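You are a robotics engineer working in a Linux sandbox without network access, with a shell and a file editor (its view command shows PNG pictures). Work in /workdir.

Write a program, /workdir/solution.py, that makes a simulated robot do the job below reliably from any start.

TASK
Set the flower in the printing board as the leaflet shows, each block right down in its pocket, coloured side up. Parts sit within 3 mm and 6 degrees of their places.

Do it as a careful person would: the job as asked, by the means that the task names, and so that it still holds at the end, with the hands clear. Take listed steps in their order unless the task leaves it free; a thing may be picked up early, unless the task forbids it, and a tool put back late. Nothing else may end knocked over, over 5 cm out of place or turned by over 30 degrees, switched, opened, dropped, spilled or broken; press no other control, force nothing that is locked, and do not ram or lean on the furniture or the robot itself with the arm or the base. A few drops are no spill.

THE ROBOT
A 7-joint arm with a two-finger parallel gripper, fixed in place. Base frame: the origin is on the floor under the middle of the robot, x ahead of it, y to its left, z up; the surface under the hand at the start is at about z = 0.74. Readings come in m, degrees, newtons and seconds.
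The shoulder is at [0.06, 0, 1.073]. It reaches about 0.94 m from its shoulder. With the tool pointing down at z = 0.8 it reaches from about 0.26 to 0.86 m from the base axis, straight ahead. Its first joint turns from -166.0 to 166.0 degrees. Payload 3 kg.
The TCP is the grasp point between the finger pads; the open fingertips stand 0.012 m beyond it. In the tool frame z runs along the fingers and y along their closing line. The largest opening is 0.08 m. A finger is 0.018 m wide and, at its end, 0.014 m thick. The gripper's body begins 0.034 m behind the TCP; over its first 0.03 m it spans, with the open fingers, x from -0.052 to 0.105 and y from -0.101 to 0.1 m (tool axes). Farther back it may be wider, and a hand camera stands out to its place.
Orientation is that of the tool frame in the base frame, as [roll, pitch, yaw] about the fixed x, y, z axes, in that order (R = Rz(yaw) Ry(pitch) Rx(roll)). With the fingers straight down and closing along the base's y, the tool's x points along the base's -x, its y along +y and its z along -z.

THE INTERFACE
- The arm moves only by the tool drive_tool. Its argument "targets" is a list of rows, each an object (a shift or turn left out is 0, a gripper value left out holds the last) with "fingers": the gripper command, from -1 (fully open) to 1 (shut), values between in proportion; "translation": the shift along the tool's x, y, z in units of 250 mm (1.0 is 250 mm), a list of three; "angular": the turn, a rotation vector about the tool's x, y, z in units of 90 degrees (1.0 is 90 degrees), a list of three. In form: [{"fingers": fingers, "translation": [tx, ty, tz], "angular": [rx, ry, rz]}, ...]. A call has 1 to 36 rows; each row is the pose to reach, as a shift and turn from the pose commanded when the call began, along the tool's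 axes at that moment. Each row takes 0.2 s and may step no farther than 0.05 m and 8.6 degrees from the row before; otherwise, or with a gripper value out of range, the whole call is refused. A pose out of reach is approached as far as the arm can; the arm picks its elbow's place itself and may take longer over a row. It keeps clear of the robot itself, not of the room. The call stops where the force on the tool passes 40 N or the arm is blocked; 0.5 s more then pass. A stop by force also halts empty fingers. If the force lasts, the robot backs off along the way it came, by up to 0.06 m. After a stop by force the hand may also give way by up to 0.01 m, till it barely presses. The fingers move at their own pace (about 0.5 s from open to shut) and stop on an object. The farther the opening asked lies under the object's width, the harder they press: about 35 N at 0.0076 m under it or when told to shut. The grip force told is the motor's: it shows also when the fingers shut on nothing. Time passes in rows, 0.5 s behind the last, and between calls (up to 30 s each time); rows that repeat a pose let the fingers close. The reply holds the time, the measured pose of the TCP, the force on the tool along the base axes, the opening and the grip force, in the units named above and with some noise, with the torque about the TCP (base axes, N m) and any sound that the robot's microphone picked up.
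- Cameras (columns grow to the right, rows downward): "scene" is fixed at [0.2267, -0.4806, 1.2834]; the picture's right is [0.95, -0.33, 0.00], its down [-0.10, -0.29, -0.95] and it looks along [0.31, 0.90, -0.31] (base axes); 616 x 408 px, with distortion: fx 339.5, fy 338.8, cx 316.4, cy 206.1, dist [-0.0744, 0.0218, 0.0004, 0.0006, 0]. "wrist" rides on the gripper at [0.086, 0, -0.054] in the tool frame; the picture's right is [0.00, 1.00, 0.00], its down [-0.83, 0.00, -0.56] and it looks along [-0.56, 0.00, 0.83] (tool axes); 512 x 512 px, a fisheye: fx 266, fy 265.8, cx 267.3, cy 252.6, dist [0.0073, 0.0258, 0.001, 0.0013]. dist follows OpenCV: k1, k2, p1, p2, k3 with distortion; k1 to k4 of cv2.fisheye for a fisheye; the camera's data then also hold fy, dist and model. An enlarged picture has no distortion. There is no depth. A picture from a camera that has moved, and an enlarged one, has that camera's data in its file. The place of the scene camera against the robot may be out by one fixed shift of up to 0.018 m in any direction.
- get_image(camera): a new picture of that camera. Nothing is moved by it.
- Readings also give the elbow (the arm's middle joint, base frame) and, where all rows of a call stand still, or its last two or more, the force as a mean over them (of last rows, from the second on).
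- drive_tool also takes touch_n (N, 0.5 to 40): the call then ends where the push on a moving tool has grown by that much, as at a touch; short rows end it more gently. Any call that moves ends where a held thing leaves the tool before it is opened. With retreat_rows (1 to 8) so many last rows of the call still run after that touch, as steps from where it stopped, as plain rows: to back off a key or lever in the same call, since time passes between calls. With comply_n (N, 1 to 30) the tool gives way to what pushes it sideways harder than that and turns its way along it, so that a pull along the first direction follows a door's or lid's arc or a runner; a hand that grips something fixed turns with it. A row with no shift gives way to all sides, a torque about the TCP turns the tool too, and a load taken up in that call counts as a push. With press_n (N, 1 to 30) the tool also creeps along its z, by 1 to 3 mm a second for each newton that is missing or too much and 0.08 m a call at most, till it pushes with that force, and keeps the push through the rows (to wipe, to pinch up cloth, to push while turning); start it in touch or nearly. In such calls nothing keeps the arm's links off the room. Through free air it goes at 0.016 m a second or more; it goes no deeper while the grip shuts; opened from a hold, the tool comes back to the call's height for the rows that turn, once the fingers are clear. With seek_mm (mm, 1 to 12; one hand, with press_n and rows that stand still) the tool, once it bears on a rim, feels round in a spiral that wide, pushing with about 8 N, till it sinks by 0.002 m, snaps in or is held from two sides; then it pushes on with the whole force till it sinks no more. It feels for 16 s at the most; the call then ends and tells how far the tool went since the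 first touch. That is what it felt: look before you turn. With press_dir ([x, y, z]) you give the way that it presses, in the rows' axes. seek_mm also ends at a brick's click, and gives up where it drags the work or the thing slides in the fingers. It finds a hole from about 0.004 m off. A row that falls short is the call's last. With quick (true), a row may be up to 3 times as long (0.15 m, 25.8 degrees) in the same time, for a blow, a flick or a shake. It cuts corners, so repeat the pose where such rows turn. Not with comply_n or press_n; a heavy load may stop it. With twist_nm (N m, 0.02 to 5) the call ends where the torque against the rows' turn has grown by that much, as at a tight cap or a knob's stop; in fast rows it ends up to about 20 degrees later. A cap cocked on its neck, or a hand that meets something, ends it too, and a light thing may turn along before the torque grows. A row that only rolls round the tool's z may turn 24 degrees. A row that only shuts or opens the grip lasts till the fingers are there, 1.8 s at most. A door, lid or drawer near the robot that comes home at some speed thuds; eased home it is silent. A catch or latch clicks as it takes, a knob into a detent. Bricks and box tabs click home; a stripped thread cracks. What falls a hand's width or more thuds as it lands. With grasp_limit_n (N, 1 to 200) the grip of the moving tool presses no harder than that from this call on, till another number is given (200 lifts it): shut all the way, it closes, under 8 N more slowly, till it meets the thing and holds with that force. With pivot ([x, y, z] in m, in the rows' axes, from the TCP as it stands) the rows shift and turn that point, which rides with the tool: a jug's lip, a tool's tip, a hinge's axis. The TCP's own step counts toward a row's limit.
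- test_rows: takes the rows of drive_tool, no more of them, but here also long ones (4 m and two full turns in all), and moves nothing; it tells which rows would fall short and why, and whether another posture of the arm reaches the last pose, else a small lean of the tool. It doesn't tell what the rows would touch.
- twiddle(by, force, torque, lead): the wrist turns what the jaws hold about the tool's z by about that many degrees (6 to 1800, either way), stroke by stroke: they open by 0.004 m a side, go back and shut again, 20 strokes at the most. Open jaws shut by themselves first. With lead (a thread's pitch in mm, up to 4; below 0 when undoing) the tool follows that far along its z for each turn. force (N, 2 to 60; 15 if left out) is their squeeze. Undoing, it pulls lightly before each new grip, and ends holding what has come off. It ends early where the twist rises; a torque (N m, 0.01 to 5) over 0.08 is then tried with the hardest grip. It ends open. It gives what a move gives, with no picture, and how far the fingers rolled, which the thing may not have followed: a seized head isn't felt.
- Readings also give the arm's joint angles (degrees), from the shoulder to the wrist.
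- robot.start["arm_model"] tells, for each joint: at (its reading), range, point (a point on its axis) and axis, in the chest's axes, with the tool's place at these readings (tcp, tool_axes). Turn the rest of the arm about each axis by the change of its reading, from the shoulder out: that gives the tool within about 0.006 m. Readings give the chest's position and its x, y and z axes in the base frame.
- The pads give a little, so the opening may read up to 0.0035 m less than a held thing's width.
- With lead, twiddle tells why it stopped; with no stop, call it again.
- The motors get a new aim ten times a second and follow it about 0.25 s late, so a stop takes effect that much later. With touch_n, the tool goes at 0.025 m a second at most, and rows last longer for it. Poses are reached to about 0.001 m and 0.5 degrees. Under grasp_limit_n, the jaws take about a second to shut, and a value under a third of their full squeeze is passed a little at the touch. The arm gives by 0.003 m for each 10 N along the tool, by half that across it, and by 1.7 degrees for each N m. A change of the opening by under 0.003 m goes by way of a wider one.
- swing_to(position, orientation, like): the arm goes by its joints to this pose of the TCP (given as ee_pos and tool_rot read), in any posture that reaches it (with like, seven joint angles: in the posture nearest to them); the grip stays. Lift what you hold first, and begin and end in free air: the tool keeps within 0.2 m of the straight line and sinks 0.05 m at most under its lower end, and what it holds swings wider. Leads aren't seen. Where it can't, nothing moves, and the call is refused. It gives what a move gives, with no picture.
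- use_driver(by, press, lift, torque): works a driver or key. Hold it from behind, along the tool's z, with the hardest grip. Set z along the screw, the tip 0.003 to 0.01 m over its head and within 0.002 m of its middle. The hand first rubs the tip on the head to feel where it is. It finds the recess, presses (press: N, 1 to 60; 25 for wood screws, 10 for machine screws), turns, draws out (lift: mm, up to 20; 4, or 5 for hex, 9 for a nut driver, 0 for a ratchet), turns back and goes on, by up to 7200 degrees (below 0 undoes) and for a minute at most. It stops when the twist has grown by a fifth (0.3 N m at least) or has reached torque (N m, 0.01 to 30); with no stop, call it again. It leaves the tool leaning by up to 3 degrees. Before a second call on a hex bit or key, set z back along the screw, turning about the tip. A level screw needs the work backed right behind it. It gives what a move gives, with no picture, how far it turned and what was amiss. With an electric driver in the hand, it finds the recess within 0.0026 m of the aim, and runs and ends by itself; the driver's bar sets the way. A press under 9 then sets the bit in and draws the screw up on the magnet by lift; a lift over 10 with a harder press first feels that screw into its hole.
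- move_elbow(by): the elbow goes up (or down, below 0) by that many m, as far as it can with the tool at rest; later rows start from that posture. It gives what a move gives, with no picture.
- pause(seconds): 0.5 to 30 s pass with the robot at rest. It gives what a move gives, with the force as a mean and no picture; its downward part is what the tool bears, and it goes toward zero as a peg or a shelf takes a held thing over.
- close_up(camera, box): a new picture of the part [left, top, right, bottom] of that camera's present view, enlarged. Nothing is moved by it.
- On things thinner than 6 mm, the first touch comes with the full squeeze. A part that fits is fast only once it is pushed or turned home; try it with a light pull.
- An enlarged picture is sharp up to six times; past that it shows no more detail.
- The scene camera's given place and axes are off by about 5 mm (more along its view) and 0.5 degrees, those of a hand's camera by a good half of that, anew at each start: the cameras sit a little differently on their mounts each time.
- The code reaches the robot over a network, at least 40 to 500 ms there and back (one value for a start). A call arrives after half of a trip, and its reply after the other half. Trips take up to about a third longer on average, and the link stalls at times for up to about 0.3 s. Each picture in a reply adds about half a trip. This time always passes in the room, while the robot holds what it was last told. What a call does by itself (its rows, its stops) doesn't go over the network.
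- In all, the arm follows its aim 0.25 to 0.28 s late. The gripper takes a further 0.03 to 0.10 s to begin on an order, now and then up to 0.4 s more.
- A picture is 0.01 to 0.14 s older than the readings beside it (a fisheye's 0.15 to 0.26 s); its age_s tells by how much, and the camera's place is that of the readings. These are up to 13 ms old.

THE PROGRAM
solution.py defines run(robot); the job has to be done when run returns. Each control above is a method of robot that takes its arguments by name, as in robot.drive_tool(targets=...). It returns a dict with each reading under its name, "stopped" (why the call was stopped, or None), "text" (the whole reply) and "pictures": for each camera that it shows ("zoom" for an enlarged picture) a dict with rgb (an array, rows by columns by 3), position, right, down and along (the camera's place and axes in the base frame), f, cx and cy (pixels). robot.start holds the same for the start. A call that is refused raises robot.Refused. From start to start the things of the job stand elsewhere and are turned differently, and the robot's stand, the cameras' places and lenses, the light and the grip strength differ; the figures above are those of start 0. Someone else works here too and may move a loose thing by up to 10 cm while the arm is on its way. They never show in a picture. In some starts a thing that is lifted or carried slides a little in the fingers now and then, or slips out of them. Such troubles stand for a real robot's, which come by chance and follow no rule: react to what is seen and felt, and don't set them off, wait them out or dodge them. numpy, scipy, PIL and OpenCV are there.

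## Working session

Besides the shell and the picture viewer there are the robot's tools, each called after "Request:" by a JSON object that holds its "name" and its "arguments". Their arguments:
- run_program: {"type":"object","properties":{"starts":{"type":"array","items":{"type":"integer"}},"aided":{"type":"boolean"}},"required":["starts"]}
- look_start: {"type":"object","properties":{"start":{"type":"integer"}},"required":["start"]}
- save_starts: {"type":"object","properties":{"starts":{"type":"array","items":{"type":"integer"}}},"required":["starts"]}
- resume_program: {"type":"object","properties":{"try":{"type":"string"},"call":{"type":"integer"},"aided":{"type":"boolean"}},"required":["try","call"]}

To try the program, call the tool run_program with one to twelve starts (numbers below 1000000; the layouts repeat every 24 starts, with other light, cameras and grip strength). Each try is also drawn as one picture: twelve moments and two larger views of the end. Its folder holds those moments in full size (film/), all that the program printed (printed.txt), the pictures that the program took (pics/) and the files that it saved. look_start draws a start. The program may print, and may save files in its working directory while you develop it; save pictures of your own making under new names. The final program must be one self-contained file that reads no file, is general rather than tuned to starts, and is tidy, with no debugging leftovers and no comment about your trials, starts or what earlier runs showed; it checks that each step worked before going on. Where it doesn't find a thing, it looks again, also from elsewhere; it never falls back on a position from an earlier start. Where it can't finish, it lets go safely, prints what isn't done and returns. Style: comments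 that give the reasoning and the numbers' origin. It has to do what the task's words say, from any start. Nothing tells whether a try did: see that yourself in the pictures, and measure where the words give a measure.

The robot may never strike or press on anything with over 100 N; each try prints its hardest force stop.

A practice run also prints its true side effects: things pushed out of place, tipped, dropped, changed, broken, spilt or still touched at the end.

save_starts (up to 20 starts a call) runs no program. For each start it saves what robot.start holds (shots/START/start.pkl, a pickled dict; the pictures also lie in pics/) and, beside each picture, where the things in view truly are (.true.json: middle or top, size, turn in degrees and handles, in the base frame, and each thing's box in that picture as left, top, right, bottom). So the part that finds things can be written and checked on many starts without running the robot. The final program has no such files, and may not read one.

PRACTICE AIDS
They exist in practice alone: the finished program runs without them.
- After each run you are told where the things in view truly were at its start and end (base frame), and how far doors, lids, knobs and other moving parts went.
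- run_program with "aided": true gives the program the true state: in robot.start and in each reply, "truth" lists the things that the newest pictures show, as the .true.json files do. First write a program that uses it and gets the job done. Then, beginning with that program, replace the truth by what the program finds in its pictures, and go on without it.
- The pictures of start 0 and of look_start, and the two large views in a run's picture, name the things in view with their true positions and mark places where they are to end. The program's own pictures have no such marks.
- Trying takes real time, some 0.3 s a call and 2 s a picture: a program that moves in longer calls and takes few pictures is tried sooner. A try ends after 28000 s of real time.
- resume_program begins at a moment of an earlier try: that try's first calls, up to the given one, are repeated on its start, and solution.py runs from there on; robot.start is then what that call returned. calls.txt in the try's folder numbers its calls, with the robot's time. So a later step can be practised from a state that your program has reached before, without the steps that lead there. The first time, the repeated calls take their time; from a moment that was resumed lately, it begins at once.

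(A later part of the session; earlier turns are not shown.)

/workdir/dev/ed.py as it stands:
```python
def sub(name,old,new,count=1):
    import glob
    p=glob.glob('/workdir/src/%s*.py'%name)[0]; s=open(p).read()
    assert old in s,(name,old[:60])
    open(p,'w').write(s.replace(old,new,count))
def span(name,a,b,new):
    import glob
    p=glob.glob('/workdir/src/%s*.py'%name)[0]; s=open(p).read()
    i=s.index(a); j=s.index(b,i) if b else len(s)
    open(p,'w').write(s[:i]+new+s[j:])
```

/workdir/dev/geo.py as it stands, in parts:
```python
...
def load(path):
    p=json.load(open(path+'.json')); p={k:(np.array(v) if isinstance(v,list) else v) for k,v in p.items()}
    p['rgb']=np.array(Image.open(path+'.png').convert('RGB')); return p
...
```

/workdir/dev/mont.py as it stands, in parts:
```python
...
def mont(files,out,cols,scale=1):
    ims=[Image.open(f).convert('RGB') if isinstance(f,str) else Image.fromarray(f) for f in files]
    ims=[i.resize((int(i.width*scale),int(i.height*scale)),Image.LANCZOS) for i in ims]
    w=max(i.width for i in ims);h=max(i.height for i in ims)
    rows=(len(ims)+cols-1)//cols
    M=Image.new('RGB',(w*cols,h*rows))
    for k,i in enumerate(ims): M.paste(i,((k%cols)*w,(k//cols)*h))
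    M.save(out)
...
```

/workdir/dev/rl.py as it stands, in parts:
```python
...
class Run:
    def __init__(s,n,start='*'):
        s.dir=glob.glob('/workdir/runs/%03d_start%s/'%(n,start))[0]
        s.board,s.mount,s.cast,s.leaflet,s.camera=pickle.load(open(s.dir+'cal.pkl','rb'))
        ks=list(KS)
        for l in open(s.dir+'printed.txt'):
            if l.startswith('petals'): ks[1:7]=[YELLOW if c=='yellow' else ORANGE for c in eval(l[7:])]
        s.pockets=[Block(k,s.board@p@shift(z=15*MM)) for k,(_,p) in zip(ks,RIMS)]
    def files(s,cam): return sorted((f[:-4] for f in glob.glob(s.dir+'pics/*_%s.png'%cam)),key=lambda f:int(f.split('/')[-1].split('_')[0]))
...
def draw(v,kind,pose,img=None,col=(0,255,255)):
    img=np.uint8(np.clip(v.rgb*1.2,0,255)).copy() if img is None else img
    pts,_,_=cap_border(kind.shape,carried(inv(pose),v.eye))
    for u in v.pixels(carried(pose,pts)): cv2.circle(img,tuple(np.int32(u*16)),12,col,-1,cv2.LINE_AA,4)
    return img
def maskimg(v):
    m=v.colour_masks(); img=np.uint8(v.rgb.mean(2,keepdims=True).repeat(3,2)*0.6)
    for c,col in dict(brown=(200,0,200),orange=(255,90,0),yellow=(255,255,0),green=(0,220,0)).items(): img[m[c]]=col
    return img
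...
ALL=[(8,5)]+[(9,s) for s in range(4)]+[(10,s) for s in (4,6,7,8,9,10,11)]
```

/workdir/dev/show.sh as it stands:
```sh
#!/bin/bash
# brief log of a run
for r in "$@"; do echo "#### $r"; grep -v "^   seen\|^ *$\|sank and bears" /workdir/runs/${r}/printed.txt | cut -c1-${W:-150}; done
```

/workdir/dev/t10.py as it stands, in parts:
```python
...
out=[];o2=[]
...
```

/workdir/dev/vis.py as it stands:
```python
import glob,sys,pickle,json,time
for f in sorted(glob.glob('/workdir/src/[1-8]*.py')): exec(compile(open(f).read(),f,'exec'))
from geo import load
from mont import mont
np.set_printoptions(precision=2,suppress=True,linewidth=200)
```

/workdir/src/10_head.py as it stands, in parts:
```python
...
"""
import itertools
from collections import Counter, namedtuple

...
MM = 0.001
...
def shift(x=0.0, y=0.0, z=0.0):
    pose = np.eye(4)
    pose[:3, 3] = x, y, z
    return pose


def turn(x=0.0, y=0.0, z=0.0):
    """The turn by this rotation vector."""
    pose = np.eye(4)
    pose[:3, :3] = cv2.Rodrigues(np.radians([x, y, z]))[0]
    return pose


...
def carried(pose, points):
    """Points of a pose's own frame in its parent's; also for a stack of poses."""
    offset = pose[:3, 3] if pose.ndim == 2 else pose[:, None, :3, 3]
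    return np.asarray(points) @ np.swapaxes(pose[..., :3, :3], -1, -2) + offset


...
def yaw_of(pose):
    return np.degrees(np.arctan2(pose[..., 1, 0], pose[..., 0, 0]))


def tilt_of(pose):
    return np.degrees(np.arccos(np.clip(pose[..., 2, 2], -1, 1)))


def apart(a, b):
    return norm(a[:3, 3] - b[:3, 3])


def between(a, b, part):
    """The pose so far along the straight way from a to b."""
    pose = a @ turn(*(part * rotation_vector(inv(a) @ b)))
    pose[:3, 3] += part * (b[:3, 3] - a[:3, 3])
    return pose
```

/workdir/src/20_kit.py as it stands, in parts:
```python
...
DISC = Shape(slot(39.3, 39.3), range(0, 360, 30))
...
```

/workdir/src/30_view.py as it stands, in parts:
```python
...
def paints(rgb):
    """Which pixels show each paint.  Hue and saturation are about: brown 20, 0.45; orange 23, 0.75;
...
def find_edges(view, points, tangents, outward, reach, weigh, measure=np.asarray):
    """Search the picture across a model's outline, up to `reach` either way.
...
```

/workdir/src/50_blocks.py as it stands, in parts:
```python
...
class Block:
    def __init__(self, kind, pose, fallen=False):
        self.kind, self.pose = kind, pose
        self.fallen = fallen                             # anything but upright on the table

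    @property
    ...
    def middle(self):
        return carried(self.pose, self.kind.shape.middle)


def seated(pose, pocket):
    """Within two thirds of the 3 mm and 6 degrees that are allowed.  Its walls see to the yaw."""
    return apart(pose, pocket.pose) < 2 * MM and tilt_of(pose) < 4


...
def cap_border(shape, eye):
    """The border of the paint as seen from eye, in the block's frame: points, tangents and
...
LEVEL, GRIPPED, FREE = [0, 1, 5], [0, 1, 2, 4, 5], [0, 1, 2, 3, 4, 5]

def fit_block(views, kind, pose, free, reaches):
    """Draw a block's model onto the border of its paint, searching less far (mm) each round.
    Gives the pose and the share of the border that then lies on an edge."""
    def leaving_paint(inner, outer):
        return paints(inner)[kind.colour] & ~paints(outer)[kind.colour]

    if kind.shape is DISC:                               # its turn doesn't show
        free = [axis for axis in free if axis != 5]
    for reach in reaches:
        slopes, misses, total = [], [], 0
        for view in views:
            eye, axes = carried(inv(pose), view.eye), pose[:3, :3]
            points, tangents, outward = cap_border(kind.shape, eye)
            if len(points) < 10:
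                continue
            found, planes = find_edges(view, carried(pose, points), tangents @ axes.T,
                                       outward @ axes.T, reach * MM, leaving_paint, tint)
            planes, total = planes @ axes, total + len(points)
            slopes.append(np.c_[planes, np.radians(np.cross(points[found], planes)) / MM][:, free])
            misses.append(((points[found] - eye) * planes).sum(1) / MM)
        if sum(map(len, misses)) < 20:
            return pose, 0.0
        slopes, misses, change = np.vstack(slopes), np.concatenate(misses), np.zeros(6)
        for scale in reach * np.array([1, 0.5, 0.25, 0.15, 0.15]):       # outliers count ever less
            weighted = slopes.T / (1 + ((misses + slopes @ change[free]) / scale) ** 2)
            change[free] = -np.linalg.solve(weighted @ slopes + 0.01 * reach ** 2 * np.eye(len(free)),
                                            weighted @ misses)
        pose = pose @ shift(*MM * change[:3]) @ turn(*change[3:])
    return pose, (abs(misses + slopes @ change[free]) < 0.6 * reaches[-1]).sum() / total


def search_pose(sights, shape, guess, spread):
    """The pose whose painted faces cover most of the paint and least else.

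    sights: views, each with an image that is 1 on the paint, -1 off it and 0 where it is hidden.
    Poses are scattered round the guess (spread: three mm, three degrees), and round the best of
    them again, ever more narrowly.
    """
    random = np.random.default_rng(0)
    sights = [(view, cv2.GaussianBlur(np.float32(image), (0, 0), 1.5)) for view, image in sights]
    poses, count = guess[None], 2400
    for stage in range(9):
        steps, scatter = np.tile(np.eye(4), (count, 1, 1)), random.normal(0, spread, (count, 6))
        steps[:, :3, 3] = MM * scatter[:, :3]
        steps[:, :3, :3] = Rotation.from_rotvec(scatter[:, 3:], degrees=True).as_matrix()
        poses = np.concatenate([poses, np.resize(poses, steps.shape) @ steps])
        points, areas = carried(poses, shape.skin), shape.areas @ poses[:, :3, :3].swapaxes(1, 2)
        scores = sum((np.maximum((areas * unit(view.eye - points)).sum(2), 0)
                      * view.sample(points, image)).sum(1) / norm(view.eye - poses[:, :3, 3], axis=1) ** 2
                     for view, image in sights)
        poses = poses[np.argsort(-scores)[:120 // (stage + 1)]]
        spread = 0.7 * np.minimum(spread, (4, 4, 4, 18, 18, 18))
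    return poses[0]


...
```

```bash
cd /workdir/dev && cat > tip2d.py <<'E'
import numpy as np
# 2-D rectangle (a long side lying, b tall) falling off a 20 mm step at x=0 (board at x<0)
def sim(a,b,over,roll,mu,step=20.):
    over,roll,mu=[np.array(v,float).ravel() for v in np.broadcast_arrays(over,roll,mu)]
    th=-np.radians(roll); c,s=np.cos(th),np.sin(th)
    p=np.c_[c*over-s*b/2, step+s*over+c*b/2]; v=np.zeros_like(p); w=np.zeros(len(p)); I=(a*a+b*b)/12
    dt=2e-5;k=6e5;d=500.
    for _ in range(int(.7/dt)):
        c,s=np.cos(th),np.sin(th); F=np.zeros_like(p); F[:,1]=-9810; T=np.zeros(len(p))
        ex,ey=np.c_[c,s],np.c_[-s,c]
        def con(r,n,pen):
            vel=v+w[:,None]*np.c_[-r[:,1],r[:,0]]; t=np.c_[n[:,1],-n[:,0]]
            fn=np.where(pen>0,np.maximum(k*pen-d*(vel*n).sum(1),0),0); ft=np.clip(-5000*(vel*t).sum(1),-mu*fn,mu*fn)
            f=fn[:,None]*n+ft[:,None]*t; F[:]+=f; T[:]+=r[:,0]*f[:,1]-r[:,1]*f[:,0]
        for i in(-1,1):
            for j in(-1,1):
                r=ex*i*a/2+ey*j*b/2; q=p+r
                con(r,np.tile([0,1.],(len(p),1)),-q[:,1])
                top=(step-q[:,1])<-q[:,0]
                con(r,np.where(top[:,None],[0,1.],[1.,0]),np.minimum(step-q[:,1],-q[:,0]))
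        r=np.array([0,step])-p; lx,ly=(r*ex).sum(1),(r*ey).sum(1); px,py=a/2-abs(lx),b/2-abs(ly)
        con(r,np.where((px<py)[:,None],-np.sign(lx)[:,None]*ex,-np.sign(ly)[:,None]*ey),np.minimum(px,py))
        v+=F*dt; w+=T/I*dt; p+=v*dt; th+=w*dt
    return -np.degrees(th),p[:,0]
if __name__=='__main__':
  ov=np.arange(1,11.);ro=np.array([0,15,30]);mu=np.array([.3,.5,.8])
  for a,b in((23,14.2),(23,25)):
    t,x=sim(a,b,ov[None,None],ro[None,:,None],mu[:,None,None]); t=t.reshape(3,3,-1)
    print(a,b,ov)
    for i in range(3):
        for j in range(3): print(mu[i],ro[j],np.round(t[i,j]).astype(int),np.round(x.reshape(3,3,-1)[i,j]).astype(int))
E
time python3 tip2d.py; python3 brief.py 8 9 10 | grep -i -B1 "leaves the\|left the\|no longer\|slip\|####" | cut -c1-150 | head -70; W=170 ./show.sh 010_start6 | tail -32
```

```text
23 14.2 [ 1.  2.  3.  4.  5.  6.  7.  8.  9. 10.]
0.3 0 [180 180 180 180 180 180 180  90  90  90] [33 33 34 34 36 37 38 17 22 26]
0.3 15 [180 180 180 180 180 180  90  90  90  90] [33 33 33 34 35 36 21 21 23 24]
0.3 30 [180 180 180 180 180  90  90  90  90  90] [33 33 33 33 35 19 18 21 22 23]
0.5 0 [ 90  90 180 180 180 180 180  90 180  90] [ 9 10 30 32 33 35 36 19 39 22]
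0.5 15 [ 90  90 180 180 180 180  90  90  90  90] [ 9 10 30 31 33 34 17 18 19 21]
0.5 30 [ 90 180 180 180 180  90  90  90  90  90] [10 28 30 31 32 15 16 17 19 20]
0.8 0 [ 90  90  90 180 180 180 180  90 180  90] [ 7  9 10 30 32 34 36 19 39 22]
0.8 15 [ 90  90  90 180 180 180  90  90  90  90] [ 7  9 10 30 32 33 16 18 19 20]
0.8 30 [ 90  90  90 180 180 180  90  90  90  90] [ 8  9  9 29 31 33 15 17 18 19]
23 25 [ 1.  2.  3.  4.  5.  6.  7.  8.  9. 10.]
0.3 0 [90 90 90 90 90 90 90 90 90 90] [24 24 25 27 29 31 33 34 35 36]
0.3 15 [90 90 90 90 90 90 90 90 90 90] [23 23 24 25 26 28 29 31 33 34]
0.3 30 [90 90 90 90 90 90 90 90 90 90] [23 22 22 23 23 24 25 26 26 27]
0.5 0 [90 90 90 90 90 90 90 90 90 90] [16 21 22 25 28 28 26 27 28 32]
0.5 15 [90 90 90 90 90 90 90 90 90 90] [16 21 22 23 26 28 29 29 30 30]
0.5 30 [90 90 90 90 90 90 90 90 90 90] [17 19 20 21 23 25 26 27 27 26]
0.8 0 [90 90 90 90 90 90 90 90 90 90] [16 17 17 18 20 21 23 25 26 28]
0.8 15 [90 90 90 90 90 90 90 90 90 90] [16 16 17 18 19 20 22 24 25 27]
0.8 30 [90 90 90 90 90 90 90 90 90 90] [15 15 16 17 18 19 21 22 24 25]
#### 008_start5 pics 69 | b0.61 l0.91 l0.74 yoyoyo ['[774.57 -50.49 759.6 ]0.98']
--
  == orange petal 224.3
   STOP 237.7 stopped in row 8: the held thing left the tool;  [0.7258, 0.0525, 0.7981] [-11.7, 44.4, 17.9, 97.6, -18.9, 41.5, -46.0]
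--
  == leaf 427.0
   STOP 440.7 stopped in row 8: the held thing left the tool;  [0.7103, -0.1997, 0.7973] [-27.0, 44.2, 11.6, 96.9, -20.3, 38.6, -102.9]
--
filled 10 646.1
#### 009_start0 pics 57 | b0.52 l0.9 l0.76 yoyoyo ['[548.25 547.47 759.81]0.98']
--
filled 10 461.6
#### 009_start1 pics 48 | b0.83 l0.73 l0.69 yoyoyo ['[ 725.12 -149.51  759.0.98']
--
filled 10 337.2
#### 009_start2 pics 50 | b0.62 l0.85 l0.76 yoyoyo ['[724.66 -99.63 759.95]0.98']
--
  == flower centre 49.9
   STOP 64.4 stopped in row 9: the held thing left the tool;  [0.6894, -0.023, 0.7968] [11.2, 38.3, -13.5, 108.1, 14.1, 35.4, 49.2]
--
   plan leaf 4.14 direct [ 806.18 -273.85  762.95] -119.7 grip [180. -15.   0.] 0.016
   STOP 341.8 stopped in row 9: the held thing left the tool;  [0.6972, -0.2007, 0.7996] [-39.8, 47.3, 22.8, 93.7, -3.6, 47.0, -111.3]
--
filled 10 380.6
#### 009_start3 pics 53 | b0.82 l0.85 l0.8 yoyoyo ['[583.41 512.19 759.18]0.99']
--
  == leaf 331.6
   STOP 343.8 stopped in row 2: the held thing left the tool;  [0.7561, 0.3873, 0.8131] [20.5, 65.8, 12.6, 54.6, -2.4, 56.9, -71.1]
--
filled 10 402.6
#### 010_start10 pics 69 | b0.58 l0.76 l0.68 yoyoyo ['[ 477.33 -548.18  759.0.94']
--
filled 10 536.9
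#### 010_start11 pics 51 | b0.86 l0.91 l0.76 yoyoyo ['[ 512.58 -512.56  759.0.99']
--
Not done: no leaf is found where it can be gripped
#### 010_start4 pics 31 | b0.55 l0.88 l0.72 yoyoyo ['[618.34 477.61 760.11]0.96']
--
Not done: no yellow petal is found where it can be gripped
#### 010_start6 pics 79 | b0.62 l0.78 l0.67 yoyoyo ['[724.95 -99.67 760.42]0.98']
--
Not done: no stalk is found where it can be gripped
#### 010_start7 pics 49 | b0.62 l0.89 l0.8 yoyoyo ['[725.22  49.89 759.97]0.97']
--
filled 10 375.4
#### 010_start8 pics 58 | b0.71 l0.9 l0.81 yoyoyo ['[477.51 619.2  760.09]0.95']
--
  == orange petal 213.1
   STOP 230.9 stopped in row 9: the held thing left the tool;  [0.4912, 0.4818, 0.8133] [12.2, 45.9, 38.4, 103.9, -36.7, 42.2, -114.8]
  == leaf 391.6
   STOP 405.2 stopped in row 2: the held thing left the tool;  [0.0617, 0.7448, 0.7999] [78.4, 56.5, 16.0, 73.8, -17.1, 51.7, 35.4]
--
filled 10 468.6
#### 010_start9 pics 46 | b0.59 l0.88 l0.76 yoyoyo ['[724.84 -99.05 759.38]0.98']
--
  == yellow petal 148.9
   STOP 162.3 stopped in row 3: the held thing left the tool;  [0.5531, -0.277, 0.7981] [-45.4, 30.6, 15.1, 122.6, -16.9, 28.8, -23.2]
   sits [ 0.19 -0.07] -0.4 1.0
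== orange petal 304.1
   plan orange petal 0.98 direct [686.8  165.86 763.42] -178.5 grip [ 0. -0.  0.] 0.016
   plan orange petal 0.28 direct [685.98 167.18 763.42] -178.6 grip [ 0. -0.  0.] 0.016
   gripped 0.0267 0.02785108889651321 [ 1.09  0.61 -0.32]
   held [1.61 0.1  0.33] [ 0.   -0.54 -0.01] 0.96
   down [ 0.59 -0.44  6.53]
   sought [-0.27  0.5   0.09]
   sits [-0.11  0.36] 1.4 1.0
== stalk 337.7
   plan stalk 24.7 DETOUR [ 0.53 -0.38  0.76] [ 668.74 -486.34  763.67] -63.8 grip [ 75. -20.   0.] 0.005
   plan stalk 24.7 DETOUR [ 0.53 -0.38  0.76] [ 668.74 -486.34  763.67] -63.8 grip [ 75. -20.   0.] 0.005
   gripped 0.0 0.07226932657658508 [-0.39 -0.57  1.33]
   NOT TAKEN [-0.39 -0.57  1.33]
   inspect green [ 713.4  -471.43  763.42]
   routes [(np.int64(0), np.int64(5), 0), (np.int64(0), np.int64(0), 1)]
   fallen stalk [ 724.1  -469.55  747.45] [0.   1.   0.04] [np.float64(0.84), np.float64(0.95)]
== stalk 373.5
   inspect green [601.95 295.34 763.42]
   fallen stalk [556.06 255.15 691.26] [ 0.25 -0.17 -0.95] [0.0, 0.0]
   inspect green [ 706.33 -455.38  763.42]
   fallen stalk [ 720.66 -467.6   748.65] [0.   1.   0.03] [np.float64(0.65), np.float64(0.85)]
   plan stalk 7.79 DETOUR [ 0.55 -0.19  0.77] [ 720.66 -467.6   748.65] 150.6 grip [170.   0.  90.] 0.016
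   plan stalk 7.79 DETOUR [ 0.55 -0.19  0.77] [ 720.66 -467.6   748.65] 150.6 grip [170.   0.  90.] 0.016
   gripped 0.0221 0.023 [-0.4  -0.4  -0.27]
   inspect green [ 507.56 -192.9   763.42]
   fallen stalk [ 504.54 -193.34  747.73] [ 0.  1. -0.] [np.float64(0.95), np.float64(0.95)]
== stalk 497.5
   inspect green [ 508.71 -180.76  763.42]
   fallen stalk [ 504.63 -193.31  747.31] [ 0.    1.   -0.01] [np.float64(0.96), np.float64(0.96)]
Not done: no stalk is found where it can be gripped
                                                                                                                                                                          
real	0m30.592s
user	0m30.608s
sys	0m0.004s
```

```bash
cd /workdir && python3 -c "
import json
for t in json.load(open('shots/6/pics/000_scene.true.json'))['things']: print(json.dumps(t)[:260])" | head -16; ls runs/010_start6 | head -20; tail -5 runs/010_start6/calls.txt | cut -c1-200; grep -n "fallen\|inspect" runs/0{08,09,10}*/printed.txt | cut -c1-170 | sed 's/np.float64//g;s/printed.txt//'
```

```text
{"name": "flower centre block", "centre": [0.532, 0.032, 0.751], "size": [0.038, 0.038, 0.023], "yaw": -129.0, "tilt": 0, "foot_top_z": [0.74, 0.763], "box": [290, 287, 304, 303]}
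{"name": "yellow petal block", "centre": [0.743, 0.08, 0.752], "size": [0.054, 0.028, 0.023], "yaw": -173.0, "tilt": 0, "foot_top_z": [0.74, 0.763], "box": [228, 264, 242, 278]}
{"name": "orange petal block", "centre": [0.541, -0.247, 0.752], "size": [0.054, 0.028, 0.023], "yaw": -13.0, "tilt": 0, "foot_top_z": [0.74, 0.763], "box": [350, 246, 363, 259]}
{"name": "yellow petal block", "centre": [0.58, -0.314, 0.752], "size": [0.054, 0.028, 0.023], "yaw": 177.0, "tilt": 0, "foot_top_z": [0.74, 0.763], "box": [353, 235, 366, 247]}
{"name": "orange petal block", "centre": [0.687, 0.167, 0.752], "size": [0.054, 0.028, 0.023], "yaw": 1.0, "tilt": 0, "foot_top_z": [0.74, 0.763], "box": [210, 285, 226, 301]}
{"name": "yellow petal block", "centre": [0.753, -0.249, 0.752], "size": [0.054, 0.028, 0.023], "yaw": -45.0, "tilt": 0, "foot_top_z": [0.74, 0.763], "box": [305, 226, 313, 238]}
{"name": "orange petal block", "centre": [0.704, 0.223, 0.752], "size": [0.054, 0.028, 0.023], "yaw": -28.0, "tilt": 0, "foot_top_z": [0.74, 0.763], "box": [190, 291, 202, 310]}
{"name": "stalk block", "centre": [0.667, -0.488, 0.751], "size": [0.094, 0.014, 0.023], "yaw": -64.0, "tilt": 0, "foot_top_z": [0.74, 0.763], "box": [362, 211, 370, 226]}
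{"name": "leaf block", "centre": [0.766, -0.403, 0.752], "size": [0.068, 0.03, 0.023], "yaw": -178.0, "tilt": 0, "foot_top_z": [0.74, 0.763], "box": [326, 212, 340, 223]}
{"name": "leaf block", "centre": [0.611, 0.324, 0.752], "size": [0.068, 0.03, 0.023], "yaw": -112.0, "tilt": 0, "foot_top_z": [0.74, 0.763], "box": [156, 332, 192, 354]}
cal.pkl
calls.txt
film
film.png
inspect103.pkl
inspect126.pkl
inspect373.pkl
inspect426.pkl
inspect447.pkl
inspect497.pkl
inspect554.pkl
inspect77.pkl
pics
printed.txt
solution.py
296 544.3 s get_image
297 552.2 s drive_tool
298 553.2 s drive_tool
299 554.5 s pause
300 554.6 s get_image
runs/008_start5/:115:   inspect green [ 798.2  -289.65  762.6 ]
runs/008_start5/:116:   fallen leaf [ 801.54 -295.71  752.46] [-0.23 -0.97  0.05] [(0.9), (0.9)]
runs/008_start5/:130:   inspect green [ 574.42 -221.31  762.6 ]
runs/008_start5/:131:   fallen leaf [ 574.16 -225.34  752.79] [-0.13  0.99  0.05] [(0.93), (0.93)]
runs/009_start0/:6:   inspect yellow [596.64 226.61 762.81]
runs/009_start0/:7:   fallen yellow petal [598.44 222.02 763.55] [-0.04  0.11  0.99] [(0.72), (0.72)]
runs/009_start0/:112:   inspect orange [533.44 490.45 762.81]
runs/009_start0/:113:   fallen orange petal [533.25 493.97 775.23] [ 0.01 -0.02  1.  ] [(0.74), (0.75)]
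runs/009_start0/:114:   inspect orange [607.3  564.71 762.81]
runs/009_start0/:115:   fallen orange petal [601.17 562.49 774.91] [-0.02  0.02  1.  ] [(0.8), (0.8)]
runs/009_start1/:106:   inspect orange [ 675.02 -179.41  762.85]
runs/009_start1/:107:   fallen orange petal [ 676.97 -177.25  775.39] [0.03 0.01 1.  ] [(0.8), (0.79)]
runs/009_start3/:109:   inspect orange [569.17 456.4  762.18]
runs/009_start3/:110:   fallen orange petal [569.41 459.61 773.73] [ 0.01 -0.02  1.  ] [(0.84), (0.84)]
runs/010_start10/:6:   inspect brown [ 593.86 -429.68  762.77]
runs/010_start10/:7:   fallen flower centre [ 602.14 -433.29  763.52] [-0.73  0.6   0.31] [(0.49), (0.33)]
runs/010_start10/:8:   inspect brown [ 446.59 -275.75  762.77]
runs/010_start10/:9:   fallen flower centre [ 426.23 -282.2   756.73] [0.91 0.33 0.24] [(0.37), (0.37)]
runs/010_start10/:10:   inspect brown [ 347.32 -267.52  762.77]
runs/010_start10/:11:   fallen flower centre [ 329.4  -255.41  762.75] [ 0.01 -0.06  1.  ] [(0.84), (0.85)]
runs/010_start10/:12:   inspect yellow [ 206.26 -578.39  762.77]
runs/010_start10/:13:   fallen yellow petal [ 182.31 -590.98  763.12] [-0.02  0.17  0.99] [(0.79), (0.79)]
runs/010_start10/:112:   inspect orange [ 494.77 -606.78  762.77]
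runs/010_start10/:113:   fallen orange petal [ 492.84 -601.54  775.21] [0.04 0.13 0.99] [(0.77), (0.78)]
runs/010_start11/:6:   inspect yellow [ 257.32 -595.47  762.8 ]
runs/010_start11/:7:   fallen yellow petal [ 252.41 -600.57  763.14] [-0.01 -0.03  1.  ] [(0.86), (0.86)]
runs/010_start6/:6:   inspect yellow [ 577.27 -307.48  763.42]
runs/010_start6/:7:   fallen yellow petal [ 580.05 -314.57  764.37] [0.01 0.12 0.99] [(0.85), (0.86)]
runs/010_start6/:8:   inspect green [603.   297.18 763.42]
runs/010_start6/:9:   fallen stalk [613.39 338.84 716.97] [ 0.89  0.21 -0.4 ] [(0.2), 0.0]
runs/010_start6/:10:   inspect green [ 662.68 -480.52  763.42]
runs/010_start6/:11:   fallen stalk [ 668.74 -486.34  763.67] [-0.   -0.57  0.82] [(0.93), (0.91)]
runs/010_start6/:86:   inspect green [ 713.4  -471.43  763.42]
runs/010_start6/:88:   fallen stalk [ 724.1  -469.55  747.45] [0.   1.   0.04] [(0.84), (0.95)]
runs/010_start6/:93:   inspect green [601.95 295.34 763.42]
runs/010_start6/:94:   fallen stalk [556.06 255.15 691.26] [ 0.25 -0.17 -0.95] [0.0, 0.0]
runs/010_start6/:95:   inspect green [ 706.33 -455.38  763.42]
runs/010_start6/:96:   fallen stalk [ 720.66 -467.6   748.65] [0.   1.   0.03] [(0.65), (0.85)]
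runs/010_start6/:103:   inspect green [ 507.56 -192.9   763.42]
runs/010_start6/:104:   fallen stalk [ 504.54 -193.34  747.73] [ 0.  1. -0.] [(0.95), (0.95)]
runs/010_start6/:109:   inspect green [ 508.71 -180.76  763.42]
runs/010_start6/:110:   fallen stalk [ 504.63 -193.31  747.31] [ 0.    1.   -0.01] [(0.96), (0.96)]
runs/010_start7/:109:   inspect orange [674.84  20.11 762.97]
runs/010_start7/:110:   fallen orange petal [677.43  22.23 775.18] [-0.01 -0.01  1.  ] [(0.83), (0.82)]
runs/010_start8/:6:   inspect orange [532.35 366.67 763.09]
runs/010_start8/:7:   fallen orange petal [541.05 363.86 763.94] [-0.02  0.08  1.  ] [(0.81), (0.81)]
runs/010_start8/:127:   inspect orange [463.32 562.55 763.09]
runs/010_start8/:128:   fallen orange petal [462.46 565.91 775.98] [-0.01 -0.03  1.  ] [(0.81), (0.84)]
```

```bash
cd /workdir/dev && python3 - <<'E'
from ed import *
sub('10','import itertools\n','import functools\nimport itertools\n')
sub('10','''def between(a''','''def levelled(pose, z):
    return shift(*pose[:2, 3], z) @ turn(z=yaw_of(pose))


def between(a''')
sub('50','''    def __init__(self, kind, pose, fallen=False):
        self.kind, self.pose = kind, pose
        self.fallen = fallen                             # anything but upright on the table
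''','''    def __init__(self, kind, pose, inspected=False):
        self.kind, self.pose = kind, pose
        self.inspected = inspected                       # from several sides, so it may lie any way
''')
sub('50','''    """Within two thirds of the 3 mm and 6 degrees that are allowed.  Its walls see to the yaw."""
    return apart(pose, pocket.pose) < 2 * MM and tilt_of(pose) < 4''','''    """A little within the 3 mm and 6 degrees that are allowed.  The pocket's walls see to the yaw."""
    return apart(pose, pocket.pose) < 2.5 * MM and tilt_of(pose) < 4''')
span('50','def fit_block(','def search_pose(','''def fit_block(views, kind, pose, free, reaches):
    """Draw a block's model onto the border of its paint, searching less far (mm) each round.
    Gives the pose and the share of the border that then lies on an edge."""
    def leaving_paint(inner, outer):
        return paints(inner)[kind.colour] & ~paints(outer)[kind.colour]

    if kind.shape is DISC:                               # its turn doesn't show
        free = [axis for axis in free if axis != 5]
    pixel = np.mean([apart(view.pose, pose) / view.focal[0] for view in views]) / MM
    for reach in np.maximum(reaches, 2.5 * pixel):       # no finer than the pictures' blur
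        slopes, misses, total = [], [], 0
        for view in views:
            eye, axes = carried(inv(pose), view.eye), pose[:3, :3]
            points, tangents, outward = cap_border(kind.shape, eye)
            if len(points) < 10:
                continue
            found, planes = find_edges(view, carried(pose, points), tangents @ axes.T,
                                       outward @ axes.T, reach * MM, leaving_paint, tint)
            planes, total = planes @ axes, total + len(points)
            slopes.append(np.c_[planes, np.radians(np.cross(points[found], planes)) / MM][:, free])
            misses.append(((points[found] - eye) * planes).sum(1) / MM)
        if sum(map(len, misses)) < 20:
            return pose, 0.0
        slopes, misses, change = np.vstack(slopes), np.concatenate(misses), np.zeros(6)
        for scale in reach * np.array([1, 0.5, 0.25, 0.15, 0.15]):       # outliers count ever less
            weighted = slopes.T / (1 + ((misses + slopes @ change[free]) / scale) ** 2)
            change[free] = -np.linalg.solve(weighted @ slopes + 0.01 * reach ** 2 * np.eye(len(free)),
                                            weighted @ misses)
        pose = pose @ shift(*MM * change[:3]) @ turn(*change[3:])
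    return pose, (abs(misses + slopes @ change[free]) < 0.6 * reach).sum() / total


''')
E
python3 t7.py; python3 t10.py | grep mix | cut -c1-130
cat > t13.py <<'E'
from rl import *
# held fits, offline
for n,st in ALL:
    r=Run(n,st); out=[]
    for f in r.files('zoom')[5:]:
        v=r.view(f)
        if v.tool[2,3]>.85: continue
        p=min(r.pockets,key=lambda p:norm(p.middle[:2]-v.tool[:2,3]))
        if fit_block([v],p.kind,p.pose,LEVEL,(2,1.2))[1]>.8: continue
        q=p.pose.copy(); q[2,3]=v.tool[2,3]
        out.append(fit_block([v],p.kind,q,GRIPPED,(6,4,2,1,.7))[1])
    print(st,np.array(out))
E
python3 t13.py
```

```text
flower centre [0.88 0.97 1.  ] [0.74 1.25 1.7 ]
yellow petal [0.92 0.97 1.  ] [0.76 1.56 2.29]
orange petal [0.91 0.99 1.  ] [0.6  1.31 2.54]
stalk [0.91 0.99 1.  ] [0.79 2.   2.49]
leaf [0.93 0.98 1.  ] [0.94 1.76 3.22]
mix 5 [0.89 0.98 1.   0.94 0.97 0.98 0.99 1.   1.   0.99] [0.5 1.3 1.2 1.5 0.1 0.5 0.8 0.8 1.3 0.8]
mix 0 [0.88 0.98 1.   0.93 0.99 1.   0.95 1.   1.   1.  ] [0.9 1.2 0.6 0.5 0.1 1.4 1.9 0.3 1.  0.4]
mix 1 [0.92 0.97 0.98 0.96 0.98 0.97 0.99 1.   0.99 1.  ] [0.6 1.1 1.  0.9 0.3 0.5 0.6 0.5 0.6 0.8]
mix 2 [0.86 0.99 1.   0.94 0.97 0.99 0.99 1.   1.   1.  ] [0.8 0.9 0.8 0.4 1.2 0.9 0.9 0.4 0.3 0.9]
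mix 3 [0.91 0.95 1.   0.93 0.92 0.97 0.98 1.   1.   0.96] [0.3 1.  1.1 1.2 1.4 1.3 1.3 0.3 0.7 0.7]
mix 7 [0.88 0.97 1.   0.93 0.99 0.97 0.98 1.   1.   0.98] [1.  0.4 0.2 1.3 0.6 1.1 0.2 0.8 0.5 0.6]
mix 8 [0.86 0.99 1.   0.98 0.98 0.99 1.   1.   1.   1.  ] [1.1 1.6 1.4 1.2 0.7 1.6 1.9 0.2 0.5 0.3]
mix 9 [0.86 0.98 1.   0.94 0.98 0.98 0.98 0.99 0.99 1.  ] [0.4 0.8 0.8 1.4 1.5 0.3 1.3 0.7 1.  0.3]
mix 10 [0.88 0.97 1.   0.93 0.98 1.   0.99 0.99 1.   1.  ] [1.  1.6 1.  1.2 0.3 0.9 1.5 0.5 0.3 0.6]
mix 10 [0.88 0.94 1.   0.92 0.99 1.   1.   0.99 1.   1.  ] [0.7 1.3 0.6 1.1 0.2 0.7 0.9 0.3 0.4 0.3]
mix flower centre [0.99 1.   1.  ] [0.59 0.97 1.58]
mix yellow petal [0. 0. 1.] [0.55 1.11 1.31]
mix orange petal [0.   0.   0.97] [0.27 1.1  1.63]
mix stalk [0.   0.07 1.  ] [0.69 1.22 2.1 ]
mix leaf [0. 0. 1.] [0.58 1.25 1.49]
5 [0.97 0.85 0.95 0.   0.93 0.97 0.9  0.98 1.   1.   0.   0.   0.   0.   1.  ]
0 [0.93 0.82 0.94 0.94 0.96 0.92 0.93 0.9  0.96 0.98]
1 [0.91 0.95 0.97 0.91 0.98 0.97 0.88 0.98 1.   0.97]
2 [0.95 0.96 0.9  0.94 0.88 0.88 0.98 0.9  0.99 0.98]
3 [0.92 0.93 0.89 0.98 0.98 0.95 0.87 0.93 0.98 0.98]
4 [0.9  0.93 0.97]
6 [0.95 0.95 0.93 0.91 0.9  0.98 0.96]
7 [0.97 0.95 0.93 0.91 0.96 0.97 0.97 0.97 0.95 0.97]
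8 [0.9  0.92 0.98 0.99 0.97 0.99 0.95 0.91 0.98 1.  ]
9 [0.94 0.93 0.93 0.95 0.97 0.93 0.78 0.97 0.99 0.98]
10 [0.62 0.89 0.92 0.93 0.96 0.94 0.94 0.91 0.96 0.96 0.93]
11 [0.91 0.81 0.91 0.98 1.   0.98 0.93 0.97 0.98]
```

```bash
cd /workdir/dev && cat > t14.py <<'E'
from rl import *
res=[]
for n,st in ((10,10),(10,9),(10,11),(9,0)):
    r=Run(n,st)
    for f in r.files('zoom')[5:]:
        v=r.view(f)
        if v.tool[2,3]>.85: continue
        p=min(r.pockets,key=lambda p:norm(p.middle[:2]-v.tool[:2,3]))
        if fit_block([v],p.kind,p.pose,LEVEL,(2,1.2))[1]>.8: continue
        q=p.pose.copy(); q[2,3]=v.tool[2,3]
        pose,a=fit_block([v],p.kind,q,GRIPPED,(6,4,2,1,.7)); res.append((a,v,p,pose))
res=sorted(res,key=lambda x:x[0])[:4]
mont([draw(v,p.kind,pose) for a,v,p,pose in res]+[maskimg(v) for a,v,p,pose in res],'/tmp/m.png',4,.7)
E
python3 t14.py
```

```text
(no output)
```

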